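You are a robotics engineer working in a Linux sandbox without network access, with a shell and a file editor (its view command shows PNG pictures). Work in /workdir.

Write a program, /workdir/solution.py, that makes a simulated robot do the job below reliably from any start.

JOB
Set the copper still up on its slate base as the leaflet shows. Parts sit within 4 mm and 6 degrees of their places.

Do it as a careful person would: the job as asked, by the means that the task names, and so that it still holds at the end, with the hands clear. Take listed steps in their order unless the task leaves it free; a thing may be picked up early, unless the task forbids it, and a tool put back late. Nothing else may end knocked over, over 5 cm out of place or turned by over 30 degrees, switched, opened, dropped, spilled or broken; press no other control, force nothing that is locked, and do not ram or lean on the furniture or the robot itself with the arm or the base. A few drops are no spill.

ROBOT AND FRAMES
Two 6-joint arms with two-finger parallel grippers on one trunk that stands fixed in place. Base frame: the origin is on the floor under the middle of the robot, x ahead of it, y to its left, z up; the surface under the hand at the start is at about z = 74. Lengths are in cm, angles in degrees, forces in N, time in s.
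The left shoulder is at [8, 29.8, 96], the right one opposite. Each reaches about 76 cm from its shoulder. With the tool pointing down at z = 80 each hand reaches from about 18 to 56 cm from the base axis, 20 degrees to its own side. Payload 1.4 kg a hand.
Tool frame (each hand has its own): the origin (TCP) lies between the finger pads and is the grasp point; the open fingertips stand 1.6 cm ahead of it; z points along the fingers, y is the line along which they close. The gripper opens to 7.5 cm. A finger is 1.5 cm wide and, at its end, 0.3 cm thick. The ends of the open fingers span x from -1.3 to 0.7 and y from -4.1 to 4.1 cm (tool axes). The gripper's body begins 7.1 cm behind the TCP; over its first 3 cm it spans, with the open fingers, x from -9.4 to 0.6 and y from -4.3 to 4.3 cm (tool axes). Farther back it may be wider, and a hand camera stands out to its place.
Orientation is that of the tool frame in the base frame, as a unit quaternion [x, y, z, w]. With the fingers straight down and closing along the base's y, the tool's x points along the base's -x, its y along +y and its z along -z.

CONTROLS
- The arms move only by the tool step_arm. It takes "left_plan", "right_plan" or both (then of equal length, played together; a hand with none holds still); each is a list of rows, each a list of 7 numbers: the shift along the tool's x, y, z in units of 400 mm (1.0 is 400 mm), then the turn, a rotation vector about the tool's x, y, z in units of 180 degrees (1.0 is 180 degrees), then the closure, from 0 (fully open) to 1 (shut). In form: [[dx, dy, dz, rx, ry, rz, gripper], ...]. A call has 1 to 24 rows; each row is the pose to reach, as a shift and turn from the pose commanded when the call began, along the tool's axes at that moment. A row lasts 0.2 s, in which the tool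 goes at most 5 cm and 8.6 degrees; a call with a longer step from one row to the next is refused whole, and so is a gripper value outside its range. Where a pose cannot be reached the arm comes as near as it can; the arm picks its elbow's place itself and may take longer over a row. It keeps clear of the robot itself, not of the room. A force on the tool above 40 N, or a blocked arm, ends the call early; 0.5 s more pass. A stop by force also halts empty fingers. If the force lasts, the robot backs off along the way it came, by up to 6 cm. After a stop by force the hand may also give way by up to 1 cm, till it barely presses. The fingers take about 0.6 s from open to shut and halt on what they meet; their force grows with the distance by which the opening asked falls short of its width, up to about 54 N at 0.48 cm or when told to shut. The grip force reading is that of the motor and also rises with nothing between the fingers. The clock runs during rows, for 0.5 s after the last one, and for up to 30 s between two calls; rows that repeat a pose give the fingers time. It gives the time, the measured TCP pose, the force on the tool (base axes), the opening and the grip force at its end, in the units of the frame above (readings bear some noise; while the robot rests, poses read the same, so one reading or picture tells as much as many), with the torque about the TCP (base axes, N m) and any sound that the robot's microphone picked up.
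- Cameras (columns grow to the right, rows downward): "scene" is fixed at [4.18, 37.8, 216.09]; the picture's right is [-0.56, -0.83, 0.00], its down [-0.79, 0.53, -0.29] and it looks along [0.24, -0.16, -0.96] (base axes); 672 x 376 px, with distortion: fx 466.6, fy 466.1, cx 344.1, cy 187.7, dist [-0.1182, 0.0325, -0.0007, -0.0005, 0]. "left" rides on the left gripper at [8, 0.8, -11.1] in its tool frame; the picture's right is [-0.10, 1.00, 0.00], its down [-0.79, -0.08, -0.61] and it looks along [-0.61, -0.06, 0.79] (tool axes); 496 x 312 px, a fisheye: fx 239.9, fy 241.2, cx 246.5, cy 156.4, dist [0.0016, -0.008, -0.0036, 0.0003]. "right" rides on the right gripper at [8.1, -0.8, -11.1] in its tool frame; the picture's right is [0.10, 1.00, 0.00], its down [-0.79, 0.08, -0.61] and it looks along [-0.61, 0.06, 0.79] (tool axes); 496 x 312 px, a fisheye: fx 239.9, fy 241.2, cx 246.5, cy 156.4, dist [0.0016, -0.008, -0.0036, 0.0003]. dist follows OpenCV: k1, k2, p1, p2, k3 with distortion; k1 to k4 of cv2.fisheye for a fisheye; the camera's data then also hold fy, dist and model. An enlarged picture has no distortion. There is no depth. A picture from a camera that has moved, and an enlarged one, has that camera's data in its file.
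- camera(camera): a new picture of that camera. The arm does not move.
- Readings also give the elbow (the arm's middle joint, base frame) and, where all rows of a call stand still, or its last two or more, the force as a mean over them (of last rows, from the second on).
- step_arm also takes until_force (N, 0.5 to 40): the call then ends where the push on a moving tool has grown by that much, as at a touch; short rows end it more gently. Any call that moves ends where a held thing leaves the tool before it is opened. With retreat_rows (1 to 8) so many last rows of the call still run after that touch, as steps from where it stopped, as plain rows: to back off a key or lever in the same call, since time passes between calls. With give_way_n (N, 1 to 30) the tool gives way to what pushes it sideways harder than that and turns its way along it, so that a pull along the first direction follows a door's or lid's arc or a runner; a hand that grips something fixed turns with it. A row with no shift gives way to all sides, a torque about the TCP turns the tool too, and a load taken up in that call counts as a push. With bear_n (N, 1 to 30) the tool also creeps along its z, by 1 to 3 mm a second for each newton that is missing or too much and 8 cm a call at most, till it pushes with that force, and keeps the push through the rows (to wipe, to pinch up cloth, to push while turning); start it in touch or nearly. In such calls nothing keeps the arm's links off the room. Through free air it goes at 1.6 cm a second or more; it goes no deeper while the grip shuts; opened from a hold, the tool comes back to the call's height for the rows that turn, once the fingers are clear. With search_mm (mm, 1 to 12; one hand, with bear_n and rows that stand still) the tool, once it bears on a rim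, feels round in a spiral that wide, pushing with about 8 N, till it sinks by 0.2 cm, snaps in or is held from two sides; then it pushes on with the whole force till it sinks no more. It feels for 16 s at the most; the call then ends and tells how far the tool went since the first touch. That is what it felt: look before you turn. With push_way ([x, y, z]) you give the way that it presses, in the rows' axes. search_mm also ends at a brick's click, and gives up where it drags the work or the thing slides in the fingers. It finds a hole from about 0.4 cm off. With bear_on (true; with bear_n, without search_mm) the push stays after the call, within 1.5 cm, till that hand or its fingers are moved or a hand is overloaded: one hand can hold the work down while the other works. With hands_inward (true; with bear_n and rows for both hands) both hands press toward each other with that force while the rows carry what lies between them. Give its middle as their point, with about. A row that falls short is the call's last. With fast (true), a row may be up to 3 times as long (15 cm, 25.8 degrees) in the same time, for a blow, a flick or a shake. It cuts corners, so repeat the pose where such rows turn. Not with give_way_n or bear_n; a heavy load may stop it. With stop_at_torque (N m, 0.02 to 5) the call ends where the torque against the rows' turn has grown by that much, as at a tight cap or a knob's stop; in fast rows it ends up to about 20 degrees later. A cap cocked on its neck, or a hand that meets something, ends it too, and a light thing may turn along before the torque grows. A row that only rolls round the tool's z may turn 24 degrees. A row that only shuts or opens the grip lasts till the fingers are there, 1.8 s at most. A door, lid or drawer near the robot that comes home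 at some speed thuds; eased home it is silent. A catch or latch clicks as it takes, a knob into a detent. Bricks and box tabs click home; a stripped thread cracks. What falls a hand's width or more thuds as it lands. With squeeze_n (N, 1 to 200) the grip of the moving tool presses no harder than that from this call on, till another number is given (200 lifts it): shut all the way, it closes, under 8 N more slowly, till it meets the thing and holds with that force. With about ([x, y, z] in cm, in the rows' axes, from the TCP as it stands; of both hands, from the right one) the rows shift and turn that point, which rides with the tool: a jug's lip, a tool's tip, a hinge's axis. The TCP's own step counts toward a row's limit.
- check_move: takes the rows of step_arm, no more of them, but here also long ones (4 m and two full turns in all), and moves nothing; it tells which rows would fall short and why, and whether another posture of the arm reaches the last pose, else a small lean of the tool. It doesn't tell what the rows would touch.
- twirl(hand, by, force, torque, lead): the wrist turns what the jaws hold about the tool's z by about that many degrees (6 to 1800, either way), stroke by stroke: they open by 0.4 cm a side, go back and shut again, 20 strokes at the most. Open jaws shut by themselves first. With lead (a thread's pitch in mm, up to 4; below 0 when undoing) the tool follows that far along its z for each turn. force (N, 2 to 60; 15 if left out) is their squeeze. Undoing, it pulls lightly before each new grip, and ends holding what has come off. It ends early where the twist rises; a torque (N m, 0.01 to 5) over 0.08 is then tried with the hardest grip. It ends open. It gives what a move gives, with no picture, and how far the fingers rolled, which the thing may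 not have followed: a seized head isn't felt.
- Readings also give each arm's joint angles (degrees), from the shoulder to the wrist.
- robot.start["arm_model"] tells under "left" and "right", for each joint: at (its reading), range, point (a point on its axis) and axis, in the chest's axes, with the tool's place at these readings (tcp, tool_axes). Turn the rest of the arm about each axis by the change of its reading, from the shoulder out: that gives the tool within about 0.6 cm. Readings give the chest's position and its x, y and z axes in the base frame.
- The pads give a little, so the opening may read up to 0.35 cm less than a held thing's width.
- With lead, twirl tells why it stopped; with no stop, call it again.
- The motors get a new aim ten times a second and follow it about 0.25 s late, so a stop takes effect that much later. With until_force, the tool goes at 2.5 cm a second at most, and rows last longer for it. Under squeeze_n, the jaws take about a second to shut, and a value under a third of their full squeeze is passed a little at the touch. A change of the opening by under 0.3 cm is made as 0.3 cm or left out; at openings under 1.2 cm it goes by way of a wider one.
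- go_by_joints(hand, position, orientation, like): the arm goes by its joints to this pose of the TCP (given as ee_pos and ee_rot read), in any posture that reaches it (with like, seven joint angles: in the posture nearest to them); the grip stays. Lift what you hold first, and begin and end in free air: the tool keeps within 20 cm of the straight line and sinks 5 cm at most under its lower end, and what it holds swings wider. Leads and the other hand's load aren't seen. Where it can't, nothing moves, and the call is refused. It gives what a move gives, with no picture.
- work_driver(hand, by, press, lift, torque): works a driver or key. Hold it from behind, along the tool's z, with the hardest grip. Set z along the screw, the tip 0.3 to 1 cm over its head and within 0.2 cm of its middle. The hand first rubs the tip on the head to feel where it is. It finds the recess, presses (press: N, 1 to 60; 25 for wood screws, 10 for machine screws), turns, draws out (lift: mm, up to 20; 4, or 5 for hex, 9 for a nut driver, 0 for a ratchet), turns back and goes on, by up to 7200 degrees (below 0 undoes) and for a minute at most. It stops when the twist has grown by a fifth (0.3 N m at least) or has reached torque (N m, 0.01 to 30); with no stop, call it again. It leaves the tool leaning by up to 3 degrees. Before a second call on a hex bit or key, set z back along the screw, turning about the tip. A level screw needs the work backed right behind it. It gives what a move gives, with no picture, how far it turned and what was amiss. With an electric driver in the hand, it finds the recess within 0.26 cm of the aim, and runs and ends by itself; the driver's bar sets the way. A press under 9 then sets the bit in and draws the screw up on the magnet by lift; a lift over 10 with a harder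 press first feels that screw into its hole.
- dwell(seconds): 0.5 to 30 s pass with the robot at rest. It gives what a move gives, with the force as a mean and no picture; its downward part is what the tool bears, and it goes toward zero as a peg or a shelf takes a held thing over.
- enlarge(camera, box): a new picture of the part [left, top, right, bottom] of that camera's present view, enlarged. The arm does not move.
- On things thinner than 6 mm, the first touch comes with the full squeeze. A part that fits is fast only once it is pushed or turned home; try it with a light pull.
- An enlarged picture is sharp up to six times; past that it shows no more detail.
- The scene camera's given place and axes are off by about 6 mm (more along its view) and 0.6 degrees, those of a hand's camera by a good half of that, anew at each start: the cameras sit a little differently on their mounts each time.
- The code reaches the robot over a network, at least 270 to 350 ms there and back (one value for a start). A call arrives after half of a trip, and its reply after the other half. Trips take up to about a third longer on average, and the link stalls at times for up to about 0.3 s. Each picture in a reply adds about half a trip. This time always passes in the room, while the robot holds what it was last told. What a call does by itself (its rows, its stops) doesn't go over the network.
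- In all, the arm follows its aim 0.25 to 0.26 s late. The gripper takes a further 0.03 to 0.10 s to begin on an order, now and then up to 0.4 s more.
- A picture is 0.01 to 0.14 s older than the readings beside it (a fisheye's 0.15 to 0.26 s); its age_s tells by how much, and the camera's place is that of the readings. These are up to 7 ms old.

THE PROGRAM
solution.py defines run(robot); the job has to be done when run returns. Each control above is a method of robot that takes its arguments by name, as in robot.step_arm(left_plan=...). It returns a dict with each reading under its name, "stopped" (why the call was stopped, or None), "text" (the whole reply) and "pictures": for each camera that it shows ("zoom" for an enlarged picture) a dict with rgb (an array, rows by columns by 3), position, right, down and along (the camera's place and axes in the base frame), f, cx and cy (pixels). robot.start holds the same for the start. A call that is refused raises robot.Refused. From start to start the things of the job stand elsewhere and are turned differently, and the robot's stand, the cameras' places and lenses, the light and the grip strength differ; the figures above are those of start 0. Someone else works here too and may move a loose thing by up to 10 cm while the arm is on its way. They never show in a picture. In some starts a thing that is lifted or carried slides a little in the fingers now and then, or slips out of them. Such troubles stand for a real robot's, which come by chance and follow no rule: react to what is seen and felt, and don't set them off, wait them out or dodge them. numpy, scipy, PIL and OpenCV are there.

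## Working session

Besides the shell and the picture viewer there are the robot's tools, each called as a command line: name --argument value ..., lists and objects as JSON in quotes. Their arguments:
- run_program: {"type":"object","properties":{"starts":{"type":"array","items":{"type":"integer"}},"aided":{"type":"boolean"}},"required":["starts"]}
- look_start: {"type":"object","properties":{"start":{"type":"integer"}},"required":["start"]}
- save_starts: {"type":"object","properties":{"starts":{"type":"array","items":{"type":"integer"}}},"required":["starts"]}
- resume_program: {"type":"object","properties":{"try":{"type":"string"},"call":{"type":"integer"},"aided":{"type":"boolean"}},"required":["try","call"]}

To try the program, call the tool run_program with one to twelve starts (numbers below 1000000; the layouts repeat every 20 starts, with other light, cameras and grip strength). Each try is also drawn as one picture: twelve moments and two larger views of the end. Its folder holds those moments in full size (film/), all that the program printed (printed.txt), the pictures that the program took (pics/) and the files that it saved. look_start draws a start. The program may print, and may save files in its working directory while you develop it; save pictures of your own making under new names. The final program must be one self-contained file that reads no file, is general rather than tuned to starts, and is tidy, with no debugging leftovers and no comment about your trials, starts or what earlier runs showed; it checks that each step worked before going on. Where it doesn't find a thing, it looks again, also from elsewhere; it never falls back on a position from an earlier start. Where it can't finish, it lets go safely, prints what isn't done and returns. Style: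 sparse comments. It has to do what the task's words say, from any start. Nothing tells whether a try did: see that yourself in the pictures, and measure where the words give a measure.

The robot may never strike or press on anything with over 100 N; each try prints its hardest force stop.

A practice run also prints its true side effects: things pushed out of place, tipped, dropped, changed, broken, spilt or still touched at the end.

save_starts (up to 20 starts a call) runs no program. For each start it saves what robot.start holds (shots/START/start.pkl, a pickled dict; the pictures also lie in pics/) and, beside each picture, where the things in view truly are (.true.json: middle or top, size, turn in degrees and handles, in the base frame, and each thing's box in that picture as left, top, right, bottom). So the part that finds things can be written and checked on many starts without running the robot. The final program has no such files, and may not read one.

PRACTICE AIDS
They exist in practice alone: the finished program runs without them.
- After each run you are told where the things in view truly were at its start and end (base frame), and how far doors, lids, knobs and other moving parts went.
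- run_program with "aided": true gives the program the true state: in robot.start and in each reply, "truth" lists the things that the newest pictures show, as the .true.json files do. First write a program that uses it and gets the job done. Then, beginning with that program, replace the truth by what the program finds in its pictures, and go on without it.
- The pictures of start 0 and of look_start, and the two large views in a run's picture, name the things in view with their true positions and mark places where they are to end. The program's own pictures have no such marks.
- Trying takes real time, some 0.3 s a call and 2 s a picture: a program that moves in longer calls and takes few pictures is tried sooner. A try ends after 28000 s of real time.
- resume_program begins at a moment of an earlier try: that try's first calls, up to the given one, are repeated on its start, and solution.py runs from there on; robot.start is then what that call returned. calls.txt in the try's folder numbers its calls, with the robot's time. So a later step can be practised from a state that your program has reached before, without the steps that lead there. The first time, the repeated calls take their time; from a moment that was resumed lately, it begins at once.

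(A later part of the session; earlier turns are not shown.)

```bash
cd /workdir/src; cat e_belief.py f_room.py g_see.py
```

```text
from d_parts import *  # dev


# ---------------------------------------------------------------- what is known, and how well
# One Kalman filter holds the errors of both arms and the poses of all things.

def carry(origin, to):
    """Turns a twist about one point into the same motion about another."""
    x, y, z = to - origin
    M = np.eye(6)
    M[3:, :3] = [[0, z, -y], [-z, 0, x], [y, -x, 0]]
    return M


def both(T):
    return np.kron(np.eye(2), T[:3, :3])


def doubt(tilt, yaw, level, height):
    return np.array([rad(tilt), rad(tilt), rad(yaw), level, level, height])


class Belief:
    def __init__(self):
        self.P, self.members = np.zeros((0, 0)), []

    def add(self, member, sigma):
        self.members.append(member)
        self.P = np.pad(self.P, (0, len(sigma))) + np.diag(np.r_[np.zeros(len(self.P)), sigma] ** 2)
        return np.arange(len(self.P) - len(sigma), len(self.P))

    def loosen(self, slots, sigma, keep=1.0):
        self.P[slots] *= keep
        self.P[:, slots] *= keep
        self.P[slots, slots] += np.square(sigma)

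    def derive(self, slots, J):
        self.P[slots] = J @ self.P
        self.P[:, slots] = self.P @ J.T

    def tie(self, thing, support, T, sigma):
        """Takes it as known that a thing lies at T in its support's axes."""
        self.correct(lambda: relative(support.frame(), thing.frame()), Match(T, H=np.diag(sigma ** -2.0), b=np.zeros(6)), 0)

    def rows(self, slots, J):
        full = np.zeros((6, len(self.P)))
        full[:, slots] = J
        return full

    def correct(self, predict, match, floor):
        """predict() gives a pose and its derivative by the state; match is the evidence on that pose."""
        total = np.zeros(len(self.P))
        for _ in range(2):
            T, J = predict()
            PJ = self.P @ J.T
            gain = PJ @ np.linalg.inv(np.eye(6) + match.H @ (J @ PJ + floor))
            step = gain @ (match.b + match.H @ (gap(T, match.T) + J @ total)) - total
            total += step
            for member in self.members:
                member.absorb(step[member.slots])
        self.P -= gain @ match.H @ PJ.T
        self.P = (self.P + self.P.T) / 2


class Thing:
    """Its pose T is in the room's axes, or in the tool's while an arm holds it."""

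    def __init__(self, belief, name, shape):
        self.belief, self.name, self.shape = belief, name, shape
        self.T, self.holder, self.known = np.eye(4), None, False
        self.slots = belief.add(self, np.zeros(6))

    def absorb(self, twist):
        self.T = nudge(self.T, twist)

    def put(self, T, sigma):
        self.T, self.holder, self.known = T, None, True
        self.belief.loosen(self.slots, sigma, keep=0)

    def loosen(self, sigma):
        self.belief.loosen(self.slots, sigma)

    def pass_to(self, arm):
        """From now on it goes with this arm, or with the room if there is none."""
        self.T, J = relative(arm.frame(arm.tool), self.frame()) if arm else self.frame()
        self.belief.derive(self.slots, J)
        (arm or self.holder).load, self.holder = arm and self, arm

    @property
    def world(self):
        return self.holder.tool() @ self.T if self.holder else self.T

    @property
    def middle(self):
        return apply(self.world, self.shape.middle)

    def frame(self):
        if not self.holder:
            return self.T, self.belief.rows(self.slots, np.eye(6))
        tool, J = self.holder.frame(self.holder.tool)
        T = tool @ self.T
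        return T, carry(tool[:3, 3], T[:3, 3]) @ J + self.belief.rows(self.slots, both(tool))


def relative(frame, other):
    """The other frame seen from the first, with its derivative by the state."""
    (A, JA), (B, JB) = frame, other
    return inv(A) @ B, both(A).T @ (JB - carry(A[:3, 3], B[:3, 3]) @ JA)


# ---------------------------------------------------------------- arms

PLAY = rad([0.2, 0.2, 0.2, 0.2, 0.25, 0.25])
ERRORS = np.r_[PLAY, rad([1.5, 3, 3, 3, 3, 3]),     # play and zero offset of each joint
               rad([1, 1, 1]), 0.5, 0.5, 0.5,       # the hand's twist in the arm's plane
               0.6, 0.6, 0.6, rad([1, 1]),          # the shoulder's place, sag with reach
               rad([0.4, 0.4, 0.4]), 0.25, 0.25, 0.7]  # the camera on its mount
SHAKE = rad([0.4, 0.0, -0.85, 1.0, 0.75, 0.7])


class Stopped(Exception):
    """A step could not be carried through."""


def camera_pose(shot):
    return pose(Rotation.from_matrix(np.transpose([shot["right"], shot["down"], shot["along"]])).as_matrix(), shot["position"])


class Arm:
    def __init__(self, robot, belief, name):
        self.robot, self.belief, self.name, self.side = robot, belief, name, SIDE[name]
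        self.e = np.zeros(len(ERRORS))
        self.slots = belief.add(self, ERRORS)
        self.q = np.zeros(6)
        self.read(robot.start)
        self.command, self.droop, self.trust = self.reading, np.zeros(6), 0
        self.closure, self.squeeze, self.load, self.span, self.aligned = 0.0, 25.0, None, 0.0, False
        self.lens = robot.start["pictures"][name]
        self.mount = inv(self.reading) @ camera_pose(self.lens)

    def read(self, reply):
        self.reading = pose(Rotation.from_quat(reply[self.name + "_ee_rot"]).as_matrix(), reply[self.name + "_ee_pos"])
        before, self.q = self.q, ik(self.side, self.reading)[0]
        self.width = float(np.clip(reply[self.name + "_width"], 0, OPEN))
        keep = 0.95 * np.exp(-np.abs(self.q - before).max() / rad(15))
        self.belief.loosen(self.slots[:6], PLAY * np.sqrt(1 - keep ** 2), keep)
        self.e[:6] *= keep

    def absorb(self, change):
        self.e = self.e + change

    def offsets(self, q, e):
        sag = np.stack([np.sin(q[..., 1]) - 0.5, np.sin(q[..., 1] + q[..., 2]) - 0.8], -1) * e[..., 21:23]
        return e[..., :6] + e[..., 6:12] + sag @ np.eye(6)[1:3]

    def twist(self, q, e):
        R = turn(2, q[..., 0])[..., :3, :3]
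        return np.concatenate([(R @ e[..., 12:15, None])[..., 0], (R @ e[..., 15:18, None])[..., 0] + e[..., 18:21]], -1)

    def tool(self, q=None, e=None):
        """Where the tool truly is at these joint readings."""
        q, e = self.q if q is None else q, self.e if e is None else e
        return nudge(fk(self.side, q + self.offsets(q, e)), self.twist(q, e))

    def camera(self, q=None, e=None):
        return self.tool(q, e) @ self.mount @ nudge(np.eye(4), (self.e if e is None else e)[..., 23:])

    def frame(self, of):
        T = of()
        return T, self.belief.rows(self.slots, gap(T, of(e=self.e + 1e-4 * np.eye(len(self.e)))).T / 1e-4)

    def solve(self, T):
        """The joint readings at which the tool is truly at T, and the room (degrees) left to the nearest limit."""
        q = ik(self.side, T)[0]
        q, stretch = ik(self.side, nudge(T, -self.twist(q - self.offsets(q, self.e), self.e)))
        q = q - self.offsets(q - self.offsets(q, self.e), self.e)
        room = np.degrees(np.minimum(q - Q_LO - rad([0, 0, 12, 0, 0, 0]), Q_HI - q).min(-1))
        return q, np.minimum(room, (stretch - 0.25) * 8)

    def play(self, Q, **options):
        """Sends the arm through these joint readings, one to a row."""
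        poses = fk(self.side, np.asarray(Q) + self.droop)
        for chunk in np.array_split(poses, -(-len(poses) // 24)):
            step = gap(np.eye(4), inv(self.command) @ chunk)
            rows = np.column_stack([step[:, 3:] / 40, step[:, :3] / np.pi, np.full(len(step), self.closure)])
            reply = self.robot.step_arm(**{self.name + "_plan": rows.tolist()}, squeeze_n=self.squeeze, **options)
            self.read(reply)
            self.command = chunk[-1]
            if reply["stopped"]:
                self.command, self.droop = self.reading, np.zeros(6)
                raise Stopped(reply["stopped"])

    @property
    def aimed(self):
        return ik(self.side, self.command)[0] - self.droop

    def rows_to(self, start, goal, pace):
        steps = np.abs(gap(*(fk(self.side, np.linspace(start, goal, 21))[k:k + 20] for k in (0, 1))))
        n = int(30 * max(norm(steps[:, 3:], axis=1).max() / 4.6, norm(steps[:, :3], axis=1).max() / rad(8)) / pace) + 1
        t = np.arange(1, n + 1) / n
        return start + np.outer(t - 0.5 * np.sin(2 * np.pi * t) / (2 * np.pi), goal - start)

    def eased(self, Q, start=0):
        """The rows from start on, with the shoulder led by its friction and a fading shake of the other joints."""
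        Q = np.vstack([Q, np.tile(Q[-1], (6, 1))])
        k = np.arange(len(Q))
        way = Q[-1, 1] - (Q[start - 1, 1] if start else self.q[1])
        reach = norm(fk(self.side, Q[-1])[:2, 3] - [6, 30 * self.side])
        Q[start:-1, 1] += np.tanh(way / rad(0.1)) * rad(0.35 + 0.009 * reach)
        return Q + np.outer((k >= start) * (-1) ** k * np.minimum(1, k[::-1] / 5), SHAKE)

    def follow(self, path, settle=False):
        path = [self.aimed, *path]
        Q = np.vstack([self.rows_to(a, b, 0.7 if self.load else 1) for a, b in zip(path, path[1:])])
        self.trust = 0
        self.play(self.eased(np.vstack([Q, Q[-1:]]), len(Q)) if settle else np.vstack([Q, Q[-1:]]))

    def glide(self, goal, speed=0.5):
        """Moves the tool along a straight line and lets it settle there."""
        start = self.tool(self.aimed)
        twist = gap(start, goal)
        n = int(max(norm(twist[3:]) / speed, norm(twist[:3]) / rad(3))) + 1
        Q, room = self.solve(nudge(start, np.outer(np.arange(1, n + 1) / n, twist)))
        if room[-1] < -1.5:
            raise Stopped("out of reach")
        self.play(self.eased(Q))

    def learn(self):
        """Notes how far the arm, hanging free, has come to rest off its aim."""
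        self.trust = min(self.trust + 1, 3)
        self.droop = self.droop + (self.aimed - self.q).clip(-rad(0.8), rad(0.8)) / (self.trust + 0.5)

    def grip(self, width, squeeze=25.0):
        self.closure, self.squeeze = float(np.clip(1 - width / OPEN, 0, 1)), squeeze
        self.play([self.aimed] * 2)

    def enlarge(self, points):
        """A picture of the part of the camera's view that holds these points."""
        X = apply(inv(self.camera()), points)
        u = unit(X[:, :2]) * np.arctan2(norm(X[:, :2], axis=1), X[:, 2])[:, None] * self.lens["f"]
        u = u + [self.lens["cx"], self.lens["cy"]]
        size = np.array(self.lens["rgb"].shape[1::-1])
        low = np.clip(u.min(0), 0, size - 60)
        high = np.clip(u.max(0), low + 60, size)
        shot = self.robot.enlarge(camera=self.name, box=[int(v) for v in (*low, *high)])["pictures"]["zoom"]
        self.q = ik(self.side, camera_pose(shot) @ inv(self.mount))[0]
        return Picture(shot)
from e_belief import *  # dev


# ---------------------------------------------------------------- keeping clear

CELL, CORNER, CELLS = 0.5, np.array([0.0, -90.0]), (220, 360)
MARGINS = ((0.5, 0.3), (1.2, 0.8), (2.5, 2.5))
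HIT = 100.0
BALL = np.array([[0, 0, -1], [.8, 0, -.6], [-.8, 0, -.6], [0, .8, -.6], [0, -.8, -.6]])


def cell(points):
    i = ((points[..., :2] - CORNER) / CELL + 0.5).astype(int)
    return i[..., 0].clip(0, CELLS[0] - 1), i[..., 1].clip(0, CELLS[1] - 1)


def disc(radius):
    return cv2.getStructuringElement(cv2.MORPH_ELLIPSE, (2 * round(radius / CELL) + 1,) * 2)


def arm_points(arm, q):
    joints = links(arm.side, q + arm.offsets(q, arm.e))[0]
    along = [joints[1] + t * (joints[2] - joints[1]) for t in np.linspace(0, 1, 6)] + [joints[3]]
    return (np.stack(along, -2)[..., None, :] + 4.5 * BALL).reshape(q.shape[:-1] + (-1, 3))


class Room:
    """How high things stand over each spot of the table, widened by three margins."""

    def __init__(self, ground, clouds):
        tops = np.zeros(CELLS, np.float32)
        for cloud in sorted(clouds, key=lambda c: c[:, 2].max()):
            corners = cv2.convexHull(((cloud[:, 1::-1] - CORNER[::-1]) / CELL * 16).astype(np.int32))
            cv2.fillConvexPoly(tops, corners, float(cloud[:, 2].max()), cv2.LINE_8, 4)
        self.tops = np.maximum(tops, ground)
        self.maps = [cv2.dilate(self.tops, disc(aside)) + above for aside, above in MARGINS]

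    def crowding(self, points):
        """0 where a set of points is well clear, a little where it is near, HIT or more where it touches."""
        i, j = cell(points)
        depth = [(m[i, j] - points[..., 2]).max(-1).clip(0) for m in self.maps]
        return (depth[0] > 0) * (HIT + depth[0]) + 3 * depth[1].clip(0, 1) + 0.4 * depth[2].clip(0, 2.5)

    def arm_crowding(self, arm, q, points):
        held = apply(arm.tool(q), points)
        x, y, z = np.moveaxis(held, -1, 0)
        trunk = (((x < 17) & (z < 97)) | (np.hypot(x - 6, y - 30 * arm.side) < 11)).any(-1)
        return self.crowding(np.concatenate([held, arm_points(arm, q)], -2)) + HIT * trunk

    def route(self, arm, goal, points, rng):
        """Joint waypoints from where the arm is to the goal; detours lead upward."""
        start = arm.aimed
        ends = self.arm_crowding(arm, np.array([start, goal]), points)

        def cost(path):
            total = 0.0
            for k, (a, b) in enumerate(zip(path, path[1:])):
                length = np.abs(b - a) @ [45, 35, 30, 15, 12, 6]
                t = np.linspace(0, 1, int(length / 1.5) + 3)[1:-1]
                crowd = self.arm_crowding(arm, a + np.outer(t, b - a), points)
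                if k == 0 and ends[0] >= HIT:
                    crowd[(t * length < 5) & (crowd <= ends[0] + 0.3)] = 5
                total += crowd.sum() + 0.06 * length + 0.3
            return total

        def raised(q):
            up, bend, pitch = rng.uniform([0, -.4, -.15], [.7, .7, .3]) * rng.uniform(0.15, 1)
            return (q + [rng.normal(0, 0.05), -up, bend, up - bend - pitch, 0, 0]).clip(Q_LO + rad(16), Q_HI - rad(2))

        best = [start, goal]
        least = cost(best)
        enough = 0.06 * np.abs(goal - start) @ [45, 35, 30, 15, 12, 6] + 2 + 1.5 * ends.clip(0, 5).sum()
        for k in range(150):
            if least < enough or (k >= 40 and least < HIT):
                break
            path = [start, *[raised(start + t * (goal - start)) for t in
                             ([rng.uniform()] if k % 3 == 0 else [rng.uniform(0, .25), rng.uniform(.75, 1)])], goal]
            least, best = min((least, best), (cost(path), path), key=lambda c: c[0])
        if least >= HIT:
            raise Stopped("no clear way")
        return best[1:]
from f_room import *  # dev


SLIDE = np.array([rad(1), rad(6), rad(1), 0.3, 0.03, 0.3])


def ball(centre, radius):
    return centre + radius * unit([[x, y, z] for x in (-1, 0, 1) for y in (-1, 0, 1) for z in (-1, 0, 1)])


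def way_out(tool):
    """Upward, as far as that leaves the pads in their planes."""
    y = tool[..., :3, 1]
    return unit(UP - y * y[..., 2:])


class Bench:
    """The arms, the things on the table, and looking at them."""

    def __init__(self, robot):
        self.belief, self.rng = Belief(), np.random.default_rng(0)
        self.arms = [Arm(robot, self.belief, name) for name in SIDE]
        self.things = {name: Thing(self.belief, name, shape) for name, shape in SHAPES.items()}
        self.seated, self.unsteady, self.ignored = set(), set(STEMS), []
        self.sites, self.hints, self.looked = {}, [], []

    def other(self, arm):
        return self.arms[arm is self.arms[0]]

    def room(self, arm=None, without=()):
        clouds = [apply(t.world, s.corners) for t in self.things.values()
                  if t.known and t.holder is not (arm or self) and t not in (*without, *self.ignored) for s in t.shape.solids]
        if arm:
            other = self.other(arm)
            clouds += [apply(other.tool(), s.corners) for s in hand_hulls(other.side, OPEN)]
        return Room(TABLE + (0 if all(self.things[name].known for name in STEPS) else 10.5), clouds)

    def body(self, arm):
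        points = hand_points(arm.side, round(arm.width * 2) / 2)
        return np.vstack([points, apply(arm.load.T, arm.load.shape.corners[::3])]) if arm.load else points

    def travel(self, arm, q, settle=False):
        arm.follow(self.room(arm).route(arm, q, self.body(arm), self.rng), settle)

    def park(self, arm):
        q = arm.solve(shift([27, 50 * arm.side, 105]) @ aim(0.8 * arm.side, 0.35))[0]
        if np.abs(q - arm.q).max() > rad(10):
            self.travel(arm, q)

    def withdraw(self, arm):
        """Raises the hand till it is clear of everything, drawing it back where it can't go straight up."""
        room = self.room(arm)
        for _ in range(7):
            if room.arm_crowding(arm, arm.aimed, self.body(arm)) < HIT:
                return
            tool = arm.tool(arm.aimed)
            goals = shift(2.5 * unit(way_out(tool) - np.outer([0, 0.5, 1.5, 9], tool[:3, 2]))) @ tool
            try:
                arm.glide(goals[np.argmax(arm.solve(goals)[1].clip(None, 0))])
            except Stopped:
                continue

    def vantage(self, arm, target, distance, elevation):
        """The joints for a pose from which the camera sees the target past the fingers."""
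        n = 700
        azimuth = np.arctan2(target[1] - 30 * arm.side, target[0] - 6)
        heading = azimuth + rad(self.rng.uniform(-95, 95, n))
        steep, off = np.clip(elevation + self.rng.normal(0, 10, n), 2, 88), self.rng.uniform(8, 22, n)
        far = distance * np.exp(self.rng.normal(0.05, 0.2, n))
        T = aim(heading, rad(52.4 + off - steep))
        sight = np.column_stack([np.cos(heading), np.sin(heading), 0 * heading]) * np.cos(rad(steep))[:, None] - np.outer(np.sin(rad(steep)), UP)
        T[:, :3, 3] = target - far[:, None] * sight - T[:, :3, :3] @ arm.mount[:3, 3]
        q, room = arm.solve(T)
        cost = np.abs(steep - elevation) / 8 + 6 * np.abs(np.log(far / distance)) + np.abs(q - arm.q).max(1)
        for point, before in self.looked:
            cost += 1.5 * (norm(point - target) < 8) * (norm(T[:, :3, 3] - before, axis=1) < 0.45 * distance)
        ok = np.flatnonzero(room > 3)
        ok = ok[np.argsort(cost[ok])[:80]]
        if not len(ok):
            raise Stopped("no place to look from")
        room = self.room(arm)
        line = target - np.linspace(5.5, far[ok], 20).T[..., None] * sight[ok, None]
        cost = cost[ok] + 2 * room.arm_crowding(arm, q[ok], self.body(arm)) + 3 * (room.tops[cell(line)] > line[..., 2]).any(1)
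        best = ok[cost.argmin()]
        self.looked = self.looked[-5:] + [(target, T[best, :3, 3])]
        return q[best]

    def blockers(self, arm, but=None):
        back = inv(arm.camera())
        found = [(t.shape, back @ t.world) for t in self.things.values() if t.known and t is not but]
        return found + [(hand(round(a.width, 1), 0.1), back @ a.tool()) for a in self.arms]

    def fit(self, arm, picture, thing, extra=None):
        """The thing's best match near where it is believed to be."""
        T, J = relative(arm.frame(arm.camera), thing.frame())
        cov = J @ self.belief.P @ J.T + self.floor(thing.shape, T)
        if extra is not None:
            R = both(inv(arm.camera()) @ (thing.holder.tool() if thing.holder else np.eye(4)))
            cov = cov + R @ np.diag(np.square(extra)) @ R.T
        return picture.fit(thing.shape, T, cov, self.blockers(arm, thing))

    @staticmethod
    def floor(shape, T):
        """The errors of a match that more edge points don't remove."""
        middle = apply(T, shape.middle)
        M = carry(middle, T[:3, 3])
        cov = np.diag([rad(0.3)] * 3 + [0.015] * 3) ** 2
        cov[3:, 3:] += np.outer(middle, middle) * (0.001 + 0.008 / shape.radius) ** 2
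        return M @ cov @ M.T

    def accept(self, arm, thing, match):
        self.belief.correct(lambda: relative(arm.frame(arm.camera), thing.frame()), match, self.floor(thing.shape, match.T))

    def gauge(self, arm):
        """Finds where the camera sits on the hand from the look of the open fingers."""
        def predict():
            return relative(arm.frame(arm.camera), arm.frame(arm.tool))
        picture = arm.enlarge(apply(arm.tool(), [[0, y, z] for y in (-5.5, 5.5) for z in (-4, 3)]))
        T, cov = predict()[0], np.diag([0.005] * 3 + [0.3] * 3) ** 2
        match = max((picture.fit(FINGERTIPS, nudge(T, [0, 0, 0, 0, 0, d]), cov) for d in np.arange(-2, 2.1, 0.5)), key=lambda m: m.score)
        note("gauge", arm.name, match.score)  # dev
        if match.score > 0.7:
            self.belief.correct(predict, match, self.floor(FINGERTIPS, T))
        return match.score > 0.7

    def see(self, arm, picture, thing, keen=True):
        """Matches a thing where it is believed to be, or, if keen, somewhat off. None if it is hardly in view."""
        match = self.fit(arm, picture, thing)
        if match.count < 120:
            return None
        first = match.score  # dev
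        if match.score < 0.62 and keen:
            extra = 2 * SLIDE if thing.holder else doubt(3, 6, 0.7, 0.4)
            wide = self.fit(arm, picture, thing, extra)
            if wide.score > max(match.score + 0.08, 0.5):
                match = wide
                thing.loosen(extra)
        note("see", thing.name, first, match.score, match.count)  # dev
        if match.score > (0.38 if keen else 0.5):
            self.accept(arm, thing, match)
        return match.score > 0.38

    def relock(self, arm):
        """Searches for the pose of a part that has shifted far in the fingers."""
        part, before, tries = arm.load, arm.load.T, []
        picture = arm.enlarge(ball(part.middle, part.shape.radius + 4))
        for twist in self.rng.normal(0, [.15, .4, .15, .7, .05, .7], (50, 6)):
            part.T = nudge(shift(PAD), twist) @ shift(-PAD) @ before
            match = self.fit(arm, picture, part, SLIDE)
            tries.append((match.score * (match.count > 120), part.T))
        score, T = max(tries, key=lambda t: t[0])
        note("relock", part.name, score)  # dev
        part.T = T if score > 0.45 else before
        part.loosen(SLIDE)
        self.regard(arm, picture, [part], part.middle)

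    def regard(self, arm, picture, main, focus, within=16):
        """Matches the main things and those around the focus, the nearest first. Tells which are seen."""
        def distance(thing):
            return norm(apply(thing.world, thing.shape.skin) - focus, axis=1).min()
        around = [t for t in self.things.values() if t.known and t.name != "leaflet" and (t in main or distance(t) < within)]
        around.sort(key=lambda t: (not t.holder, t.name == "base", distance(t)))
        seen = {thing: self.see(arm, picture, thing, thing in main and thing.name != "base") for thing in around}
        note("looked", self, arm)  # dev
        return seen
```

```bash
cd /workdir/src; cat h_find.py i_plan.py
```

```text
from g_see import *  # dev


# ---------------------------------------------------------------- finding things
# Colour proposes poses on the table; the outline decides among them.

UNSEEN = 0.25
AREA = np.array([[x, y, TABLE + 2] for x in range(24, 80, 4) for y in range(-56, 64, 4)], float)


@lru_cache(maxsize=None)
def resting(name, fallen):
    """The poses in which a thing stands or lies on a level top, its middle over the origin."""
    shape = SHAPES[name]
    poses = turn(2, rad(YAWS.get(name, [0])))
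    if fallen:
        tilts = turn(0, rad(np.arange(0, 360 if name == "pipe" else 198, 2)))
        height = -apply(tilts, shape.corners - shape.skin.mean(0))[..., 2].min(1)
        stable = tilts[[k for k in range(8, len(tilts) - 8) if height[k] == height[k - 4:k + 5].min()]]
        rolls = poses[:1] if name == "pipe" else poses[::2]
        poses = (turn(2, rad(np.arange(0, 360, 15)))[:, None, None] @ stable[:, None] @ rolls).reshape(-1, 4, 4)
    poses[:, :3, 3] = -apply(poses, shape.middle[None])[:, 0]
    poses[:, 2, 3] -= apply(poses, shape.corners)[..., 2].min(1) - 0.4 * (name == "pipe" and not fallen)
    return poses


@lru_cache(maxsize=None)
def probes(name):
    """Some points on a thing, followed by as many around it."""
    shape, rng = SHAPES[name], np.random.default_rng(0)
    points = rng.choice(shape.skin, 70, replace=False) - shape.middle
    inward = 1 if name in STEPS else rng.uniform(0.6, 0.97, (70, 1))
    return shape.middle + np.vstack([points * inward, points * (1 + min(0.6, 5 / shape.radius))])


class Colours:
    """How likely each pixel is of each material that no known thing accounts for."""

    def __init__(self, picture, camera, known):
        self.picture, self.camera = picture, camera
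        tone = np.log(cv2.pyrDown(picture.rgb) + 6) @ np.float32([[1, 0, 0], [-1, -1, 1], [0, 1, 0]])
        x, y, _ = self.on_level(2 * np.argwhere(tone[..., 0] < np.inf)[::7, ::-1], TABLE).T
        near = tone.reshape(-1, 3)[::7][np.argsort(np.maximum(np.abs(x - 45) / 21, np.abs(y) / 55).clip(1), kind="stable")
                                        [:max(800, ((np.abs(x - 45) < 21) & (np.abs(y) < 55)).sum())]]
        tone -= np.median(near[near[:, 2] > np.percentile(near[:, 2], 80) - 0.6], 0)
        table = np.float32(list(MATERIALS.values()))[:, None, None]
        odds = (1 + (((tone - table[..., :3]) / table[..., 3:]) ** 2).sum(-1) / 6) ** -4.5 / table[..., 3:].prod(-1)
        odds[0] *= 4
        self.maps = dict(zip(MATERIALS, odds / odds.sum(0)))
        for materials, shape, T in known:
            covered = self.silhouette(shape, T, 0.25)
            for m in materials:
                self.maps[m][covered] = np.nan

    def on_level(self, pixels, height):
        rays = np.column_stack([(pixels - self.picture.centre) / self.picture.f, np.ones(len(pixels))]) @ self.camera[:3, :3].T
        return self.camera[:3, 3] + rays * ((height - self.camera[2, 3]) / np.minimum(rays[:, 2], -0.01))[..., None]

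    def silhouette(self, shape, T, grow):
        mask = np.zeros(self.maps["table"].shape, np.uint8)
        for solid in shape.solids:
            X = apply(T, solid.corners)
            if X[:, 2].max() > 1:
                cv2.fillConvexPoly(mask, cv2.convexHull((self.picture.project(X[X[:, 2] > 1]) / 2 + 0.5).astype(np.int32)), 1)
        return cv2.distanceTransform(1 - mask, cv2.DIST_L2, 3) <= grow * self.picture.scale(shape, T) / 2

    def of(self, name):
        return np.nan_to_num(sum(self.maps[m] for m in MADE_OF[name].split()), nan=UNSEEN)

    def agreement(self, name, poses, share):
        """How much of a thing's colour lies on it and how much around it, at each of these poses."""
        u = self.picture.project(apply(inv(self.camera) @ poses, probes(name))) / 2
        return (sample(share - UNSEEN, u) + UNSEEN).reshape(len(poses), 2, -1).mean(2).T

    def spill(self, shape, T, share):
        """How much of a thing's colour lies just outside its outline."""
        rim = self.silhouette(shape, T, 0.7) & ~self.silhouette(shape, T, 0.2)
        return share[rim].sum() / max(rim.sum(), 1)

    def proposals(self, name, fallen, level, count):
        shape, share = SHAPES[name], cv2.GaussianBlur(self.of(name), (0, 0), 1.0)
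        size = self.picture.f / 80 * shape.radius
        step = int(np.clip(size / 10, 2, 8))
        density = cv2.GaussianBlur((share - UNSEEN).clip(0), (0, 0), min(size / 3, 15))[::step, ::step]
        order = np.argsort(-density.ravel())[:min((density > 0.08).sum(), 900)]
        if not len(order):
            return []
        pixels = 2 * step * np.column_stack(np.unravel_index(order, density.shape))[:, ::-1]
        rests = resting(name, fallen)
        heights = apply(rests, shape.middle[None])[:, 0, 2]
        found = []
        for rest, height in zip(rests, heights):
            floor = level(self.on_level(pixels, TABLE + height))
            poses = shift(self.on_level(pixels, floor + height) - height * UP) @ rest
            on, around = self.agreement(name, poses, share)
            merit = np.where((np.abs(poses[:, 0, 3] - 55) < 40) & (np.abs(poses[:, 1, 3]) < 70), on - 0.7 * around, -1)
            for _ in range(3):
                k = merit.argmax()
                found.append((merit[k], poses[k]))
                merit[norm(poses[:, :3, 3] - poses[k, :3, 3], axis=1) < 0.6 * shape.radius] = -1
        found.sort(key=lambda f: -f[0])
        return [T for merit, T in found[:count] if merit > max(0.14, 0.5 * found[0][0])]


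class Sighting:
    def __init__(self, thing, guess, fallen, match, merit, shown, middle):
        self.thing, self.guess, self.fallen, self.match = thing, guess, fallen, match
        self.merit, self.shown, self.middle = merit, shown, middle
        self.freedom = freedom(thing, fallen)

    def overlaps(self, other):
        apart = norm((self.middle - other.middle)[:2])
        sizes = self.thing.shape.radius, other.thing.shape.radius
        return apart < 1.2 * min(sizes) and max(sizes) < 1.6 * min(sizes) + 2 and {self.thing.name, other.thing.name} != {"pipe", "rest"}


def freedom(thing, fallen):
    return doubt(8, 10, 0.7, 0.3) if fallen else doubt(0.3, 12, 0.5 + 0.06 * thing.shape.radius, 0.05)


class Finder(Bench):
    def level(self, points):
        """The height of what lies under some points: the table or the base."""
        base = self.things["base"]
        return TABLE + 1.8 * base.known * (np.abs(apply(inv(base.world), points)[:, :2]) < [13, 6]).all(1)

    def colours(self, arm, picture):
        back = inv(arm.camera())
        known = [(MADE_OF[t.name].split(), t.shape, back @ t.world) for t in self.things.values() if t.known]
        hands = [(MATERIALS, hand(round(a.width, 1), 0.1), back @ a.tool()) for a in self.arms]
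        return Colours(picture, arm.camera(), known + hands)

    def shown(self, arm, picture, thing, T):
        return picture.shows(apply(T, probes(thing.name)[:70]), self.blockers(arm, thing)).mean()

    def sightings(self, arm, picture, colours, thing, fallen):
        name, blockers, share = thing.name, self.blockers(arm, thing), colours.of(thing.name)
        camera = arm.frame(arm.camera)
        R = both(inv(camera[0]))
        for guess in colours.proposals(name, fallen, self.level, 16 if fallen else 7 if name in YAWS else 3):
            T, J = relative(camera, (guess, 0 * camera[1]))
            if self.shown(arm, picture, thing, T) < (0.4 if name == "leaflet" else 0.65):
                continue
            cov = J @ self.belief.P @ J.T + R @ np.diag(freedom(thing, fallen) ** 2) @ R.T
            match = picture.fit(thing.shape, T, cov, blockers, 1)
            if match.score < 0.3:
                continue
            if name in MARKS:
                spots = [apply(match.T @ turn(2, a), MARKS[name]) for a in (0, np.pi)]
                clear = picture.shows(spots[0], blockers) & picture.shows(spots[1], blockers)
                if clear.mean() < 0.45:
                    continue
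                half = turn(2, np.pi * np.argmax([sample(picture.rgb, picture.project(X[clear])).mean() for X in spots]))
                guess, match = guess @ half, Match(match.T @ half)
            match = max(match, picture.fit(thing.shape, match.T, 0.2 * cov, blockers, 1), key=lambda m: m.score)
            T = camera[0] @ match.T
            merit = match.score + 0.4 * colours.agreement(name, T[None], share)[0, 0] - colours.spill(thing.shape, match.T, share)
            if match.score > 0.4 and merit > 0.45:
                yield Sighting(thing, guess, fallen, match, merit, self.shown(arm, picture, thing, match.T), apply(T, thing.shape.middle))

    def identify(self, arm, picture, things, close):
        """Takes note of those things that the picture clearly shows at a new place, and of spots that need a closer look."""
        colours = self.colours(arm, picture)
        found = [s for thing in things for fallen in (False, True)[:1 + (thing.name in self.unsteady and not thing.known)]
                 for s in self.sightings(arm, picture, colours, thing, fallen)]
        found.sort(key=lambda s: -s.merit)
        while found:
            best, thing = found[0], found[0].thing
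            rival = max([s.merit for s in found if s.thing is not thing and s.overlaps(best)], default=0)
            found = [s for s in found if s.thing is not thing and not s.overlaps(best)]
            note("sighted", thing.name, best.fallen, best.merit, rival, best.shown, close, best.middle)  # dev
            if thing.name in STEPS:
                clear = best.merit > 0.74 and best.merit > rival + 0.12 and best.shown > 0.9 and not best.fallen and not thing.known
                sure = clear or (close and best.merit > (0.7 if thing.known else 0.56) and best.shown > 0.8)
            else:
                sure = best.merit > (0.55 if thing.name == "leaflet" else 0.7)
            if sure:
                if thing.known:
                    self.hints.append(thing.middle)
                thing.put(best.guess, best.freedom * [1, 1, 5, 8, 8, 1] * (1 + 9 * (thing.name == "leaflet")))
                self.accept(arm, thing, best.match)
            elif not close and best.merit > 0.55 and not thing.known:
                self.hints.append(best.middle)

    def loose(self, thing):
        return thing.name in STEPS and thing.name not in self.seated and not thing.holder

    def scan(self, arm, target, distance, elevation, radius):
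        """Looks at a spot and takes note of what is there. Tells which points of the table it has seen."""
        self.park(self.other(arm))
        self.travel(arm, self.vantage(arm, target, distance, elevation))
        picture, base = arm.enlarge(ball(target, radius)), self.things["base"]
        if not base.known:
            self.identify(arm, picture, [base], False)
            arm.aligned = base.known
        elif not arm.aligned:
            arm.aligned = self.see(arm, picture, base)
        if not arm.aligned:
            return 0
        for thing, seen in self.regard(arm, picture, [], target, radius + 5).items():
            if seen is False and self.loose(thing) and self.shown(arm, picture, thing, inv(arm.camera()) @ thing.world) > 0.9:
                thing.known = False
        self.identify(arm, picture, [t for t in self.things.values() if self.loose(t) or not t.known], distance < 30)
        note("looked", self, arm)  # dev
        around = apply(inv(arm.camera()), (AREA[:, None] + [[3, 3, 0], [3, -3, 0], [-3, 3, 0], [-3, -3, 0], [0, 0, 5]]).reshape(-1, 3))
        return picture.shows(around, self.blockers(arm)[-2:]).reshape(len(AREA), -1).all(1)

    def explore(self, wanted, near=None):
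        """Looks over the table, first near a given point, till the wanted things are found."""
        base, leaflet = self.things["base"], self.things["leaflet"]
        interest = np.ones(len(AREA)) if near is None else 0.01 + np.exp(-(norm(AREA - near, axis=1) / 11) ** 2)
        covers = norm(AREA[:, None] - AREA, axis=2) < 14
        arm, looks = self.arms[0], 0
        while looks < 60 and any(not t.known and (t.name in STEPS or t is base or looks < 25) for t in wanted):
            looks += 1
            if looks == 16:
                self.unsteady |= {t.name for t in wanted if not t.known} & set(STEPS)
            self.hints = [p for p in self.hints if not any(
                t.known and norm((t.middle - p)[:2]) < 3 for t in self.things.values() if t.name in STEPS)]
            worth = (covers @ interest) * np.where(AREA[:, 1] * arm.side > -12, 1, 0.3)
            view = AREA[worth.argmax()], 44, 55, 20
            mine = [k for k, p in enumerate(self.hints) if p[1] * arm.side > -12]
            if self.hints and leaflet.known | (looks > 8) and (mine or near is not None or looks > 10):
                view = self.hints.pop((mine + [0])[0]), 24, 38, 10
            if view[0][1] * arm.side < -12 or (arm.load and not self.other(arm).load):
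                arm = self.other(arm)
            if not base.known or not arm.aligned:
                view = base.middle if base.known else np.array([56, 3, TABLE]) + (looks > 1) * self.rng.normal(0, [8, 14, 0]), 50, 55, 25
            elif not leaflet.known and looks % 6 == 2:
                view = np.array([78, 26 * arm.side, TABLE + 10]) + self.rng.normal(0, [0, 5, 0]), 55, 28, 34
            try:
                interest *= 1 - 0.9 * self.scan(arm, *view)
            except Stopped:
                self.withdraw(arm)
            interest[norm(AREA - view[0], axis=1) < 6] *= 0.5
        self.hints = []
from h_find import *  # dev


# ---------------------------------------------------------------- choosing grasps

TURNS = turn(2, rad(np.arange(0, 360, 10)))
ASKEW = 14


def opening(width):
    return min(round(2 * width) / 2 + 2, OPEN)


def clearance(tools, side, width, cloud):
    """The least distance between the hand, at each of its poses, and some points."""
    least = [np.zeros(0)]
    for k in range(0, len(tools), 100):
        P = apply(inv(tools[k:k + 100]), cloud).reshape(-1, 3).astype(np.float32)
        least.append(np.min([h.distance(P) for h in hand_hulls(side, width)], 0).reshape(-1, len(cloud)).min(1))
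    return np.concatenate(least)


def spigots(name):
    return np.array([[-6.5, 0, 3.3], [6.5, 0, 0]] if name == "pipe" else [[0.0, 0, 0]])


@lru_cache(maxsize=None)
def grasps(name):
    """Tool poses in the part's axes, by kind and by turn about the part, with each kind's width and cost."""
    if name == "base":
        tilts = rad(np.arange(20, 51, 5))
        G = shift([[-6.5, 0, 1.85], [6.5, 0, 1.85]])[:, None, None] @ TURNS @ (aim(0, tilts) @ shift([-.55, 0, -1.58]))[:, None]
        return G.reshape(-1, len(TURNS), 4, 4), np.full(2 * len(tilts), 4.95), np.tile(4 * tilts, 2)
    kinds = []
    tilts = np.arange(-50, 81, 5)
    for height, width, cost in GRIPS[name]:
        G, cost = shift([0, 0, height]) @ aim(0, rad(tilts)), cost + np.abs(tilts - 35) / 25
        if name == "pipe":
            G, cost = (shift([-6.5, 0, 0]) @ TURNS[:, None] @ G).reshape(-1, 4, 4), np.tile(cost, len(TURNS))
        kinds.append((G, width, cost))
    if name == "pipe":
        roll, heading, tilt = rad(np.mgrid[-80:81:10, 0:181:180, -45:66:10]).reshape(3, -1)
        for k in (1, 2):
            x, _, z = NECK[k + 1] - NECK[k]
            G = shift((NECK[k] + NECK[k + 1]) / 2) @ turn(1, np.arctan2(-z, x)) @ turn(0, roll) @ aim(heading, tilt)
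            kinds.append((G, 1.2, 2 * (k - 1) + np.abs(roll)))
    rows = []
    for G, width, cost in kinds:
        G = G @ shift(-PAD)
        view, skin = turn(1, rad(37.6)) @ shift([-8, 0, 11.1]) @ inv(G), SHAPES[name].skin
        x, y, z = np.moveaxis(apply(view, spigots(name)), -1, 0)
        unseen = np.maximum(np.abs(np.arctan2(x, z)) - rad(28), np.abs(np.arctan2(y, z)) - rad(48)).clip(0).sum(1)
        ok = (clearance(G, 1, opening(width), skin) > 0.25) & (clearance(G, 1, width, skin) > -0.15)
        ok &= norm(apply(view, skin), axis=2).min(1) > 6.5
        rows.append((G[ok], np.full(ok.sum(), width), (cost + 6 * unseen)[ok]))
    G, width, cost = map(np.concatenate, zip(*rows))
    return (G[:, None] if name == "pipe" else TURNS @ G[:, None]), width, cost


def rise(name, G):
    """How far the hand must draw back from a grasp to be well clear of the part."""
    return np.maximum(SHAPES[name].high[2] - G[..., 2, 3] + 4.0, 4.0)


class Site:
    """A pose at which a part is taken up or put down, with what it rests on there."""

    def __init__(self, support, T, sink=0.0, free=0.0):
        self.support, self.T, self.sink, self.free, self.beside = support, T, sink, free, None

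    @property
    def world(self):
        return self.support.world @ self.T if self.support else self.T


class Span(Site):
    """The pipe's seat, from the dome's neck to the coil's cup."""

    def __init__(self, dome, coil):
        super().__init__(dome, None, *STEPS["pipe"][2:])
        self.beside = coil

    @property
    def world(self):
        ends = np.array([apply(self.support.world, STEPS["pipe"][1]), apply(self.beside.world, [0, 0, 8.8])])
        x, y, z = ends[1] - ends[0]
        dip = np.arctan2(-z, np.hypot(x, y)) - np.arctan2(3.3, 13)
        return shift(ends.mean(0)) @ turn(2, np.arctan2(y, x)) @ turn(1, dip) @ shift(-spigots("pipe").mean(0))


def fold(name, cost):
    """The cost of each grasp if the part may be turned about its axis; tripods are best set as the leaflet has them."""
    least = cost.min(-1, keepdims=True) + np.zeros(cost.shape)
    if "tripod" in name:
        return np.minimum(least + ASKEW, np.min([np.roll(cost, k, -1) for k in (0, 12, 24)], 0))
    return least


class Planner(Finder):
    def seat(self, part):
        if part.name == "pipe":
            return Span(self.things["dome"], self.things["coil"])
        support, at, sink, free = STEPS[part.name]
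        return Site(self.things[support], shift(at), sink, free)

    def effort(self, arm, part, site, G, width, held=False):
        """What it costs the arm to have the part at the site with each of the grasps G."""
        tools, least = (shift(0.35 * held * UP) @ site.world @ G).reshape(-1, 4, 4), 0 if held else 3
        q, room = arm.solve(tools)
        ok = np.flatnonzero(room > least)
        cost = np.full(len(tools), np.inf)
        if len(ok):
            above = np.maximum(rise(part.name, G).ravel()[ok], site.free + 2.5)
            room[ok] = np.minimum(room[ok], arm.solve(shift(above[:, None] * UP) @ tools[ok])[1] + 2)
        near = site.support if site.support and site.support.name in STEPS else None
        around = self.room(arm, (part, near))
        for w in np.unique(width):
            k = np.flatnonzero((room > least) & (np.broadcast_to(width, G.shape[:-2]).ravel() == w))
            if len(k):
                cost[k] = 6 * np.exp(-room[k] / 7) + around.arm_crowding(arm, q[k], hand_points(arm.side, opening(w)))
                k = k[cost[k] < HIT]
            if near and len(k):
                cloud = near.shape.skin[near.shape.skin[:, 2] > near.shape.high[2] - (9 if near.name == "pipe" else 1)]
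                clear = clearance(tools[k], arm.side, opening(w), apply(near.world, cloud))
                cost[k] += HIT * (clear < 0.15) + 3 * (0.6 - clear).clip(0)
        return np.where(cost < HIT, cost, np.inf).reshape(G.shape[:-2])

    def efforts(self, part, site):
        G, width, _ = grasps(part.name)
        return np.array([self.effort(arm, part, site, G, width[:, None]) for arm in self.arms])

    def spots(self, part, count, shun=None):
        """Free places on the table where a part can stand."""
        taken = self.room(None, (part,)).tops > TABLE + 0.1
        free = cv2.distanceTransform((~taken).astype(np.uint8), cv2.DIST_L2, 5) * CELL
        points = self.rng.uniform([28, -45, TABLE], [60, 45, TABLE], (400, 3))
        merit = (free[cell(points)] - part.shape.high[0] - 2.5).clip(None, 5)
        merit[merit < 0] = -np.inf
        for point in shun or []:
            merit[norm((points - point)[:, :2], axis=1) < 22] = -np.inf
        found = []
        while len(found) < count and np.isfinite(merit.max()):
            found.append(points[np.argmax(merit - 0.1 * np.abs(points[:, 1]))])
            merit[norm(points - found[-1], axis=1) < 10] = -np.inf
        return [Site(None, shift(p)) for p in found]

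    def vacant(self, part, site):
        cloud = apply(site.world, part.shape.skin)
        return self.room(None, (part, site.support)).crowding(cloud + 0.5 * UP) < HIT

    def slack(self, T):
        """The least room that the arms would have at any seat, were the base at T."""
        at, rooms = {"base": T}, []
        for name, (support, seat, _, _) in STEPS.items():
            at[name], G = at[support] @ shift(seat - spigots(name)[0]), grasps(name)[0]
            G = G[apply(G[:, 0], hand_points(1, OPEN))[..., 2].min(1) > 0.4 - 3.3 * (name == "thermometer")]
            if name != "pipe":
                rooms.append(max(arm.solve(at[name] @ G[angle(G[:, 0, :3, 2], -UP) > 30].reshape(-1, 4, 4))[1].max() for arm in self.arms))
        return min(rooms)

    def stations(self, part, shun=None):
        """Where a part can wait for another grasp: stems go into a hole, the pipe swings round on its post."""
        rest, block = self.things["rest"], self.things["block"]
        if part.name == "pipe":
            sites = [Site(rest, shift([-6.5, 0, 0.4]) @ T @ shift([6.5, 0, 0]), 1, 1) for T in TURNS[::3]]
        elif part.name in STEMS:
            stem = STEMS[part.name]
            sites = [Site(block, shift([-7, 0, 2 - stem]), stem, stem), Site(rest, shift([-6.5, 0, 4.7 - stem]), stem, stem)]
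        else:
            return self.spots(part, 6, shun)
        return [s for s in sites if s.support.known and self.vacant(part, s) and apply(s.world, spigots(part.name))[:, 0].min() > 24]

    def plan(self, part, goals):
        """The cost of getting the part to one of the goals with each grasp, and from each site on the way."""
        own = grasps(part.name)[2][:, None]
        value = np.min([fold(part.name, self.efforts(part, goal)) for goal in goals], 0) + own
        stations = self.stations(part)
        tables = [self.efforts(part, site) for site in stations]
        onward = []
        for _ in range(2):
            onward = [(table + value).min() + 10 for table in tables]
            value = np.min([value, *[fold(part.name, table) + own + cost for table, cost in zip(tables, onward)]], 0)
        return value, [(goal, 0) for goal in goals] + list(zip(stations, onward))
```

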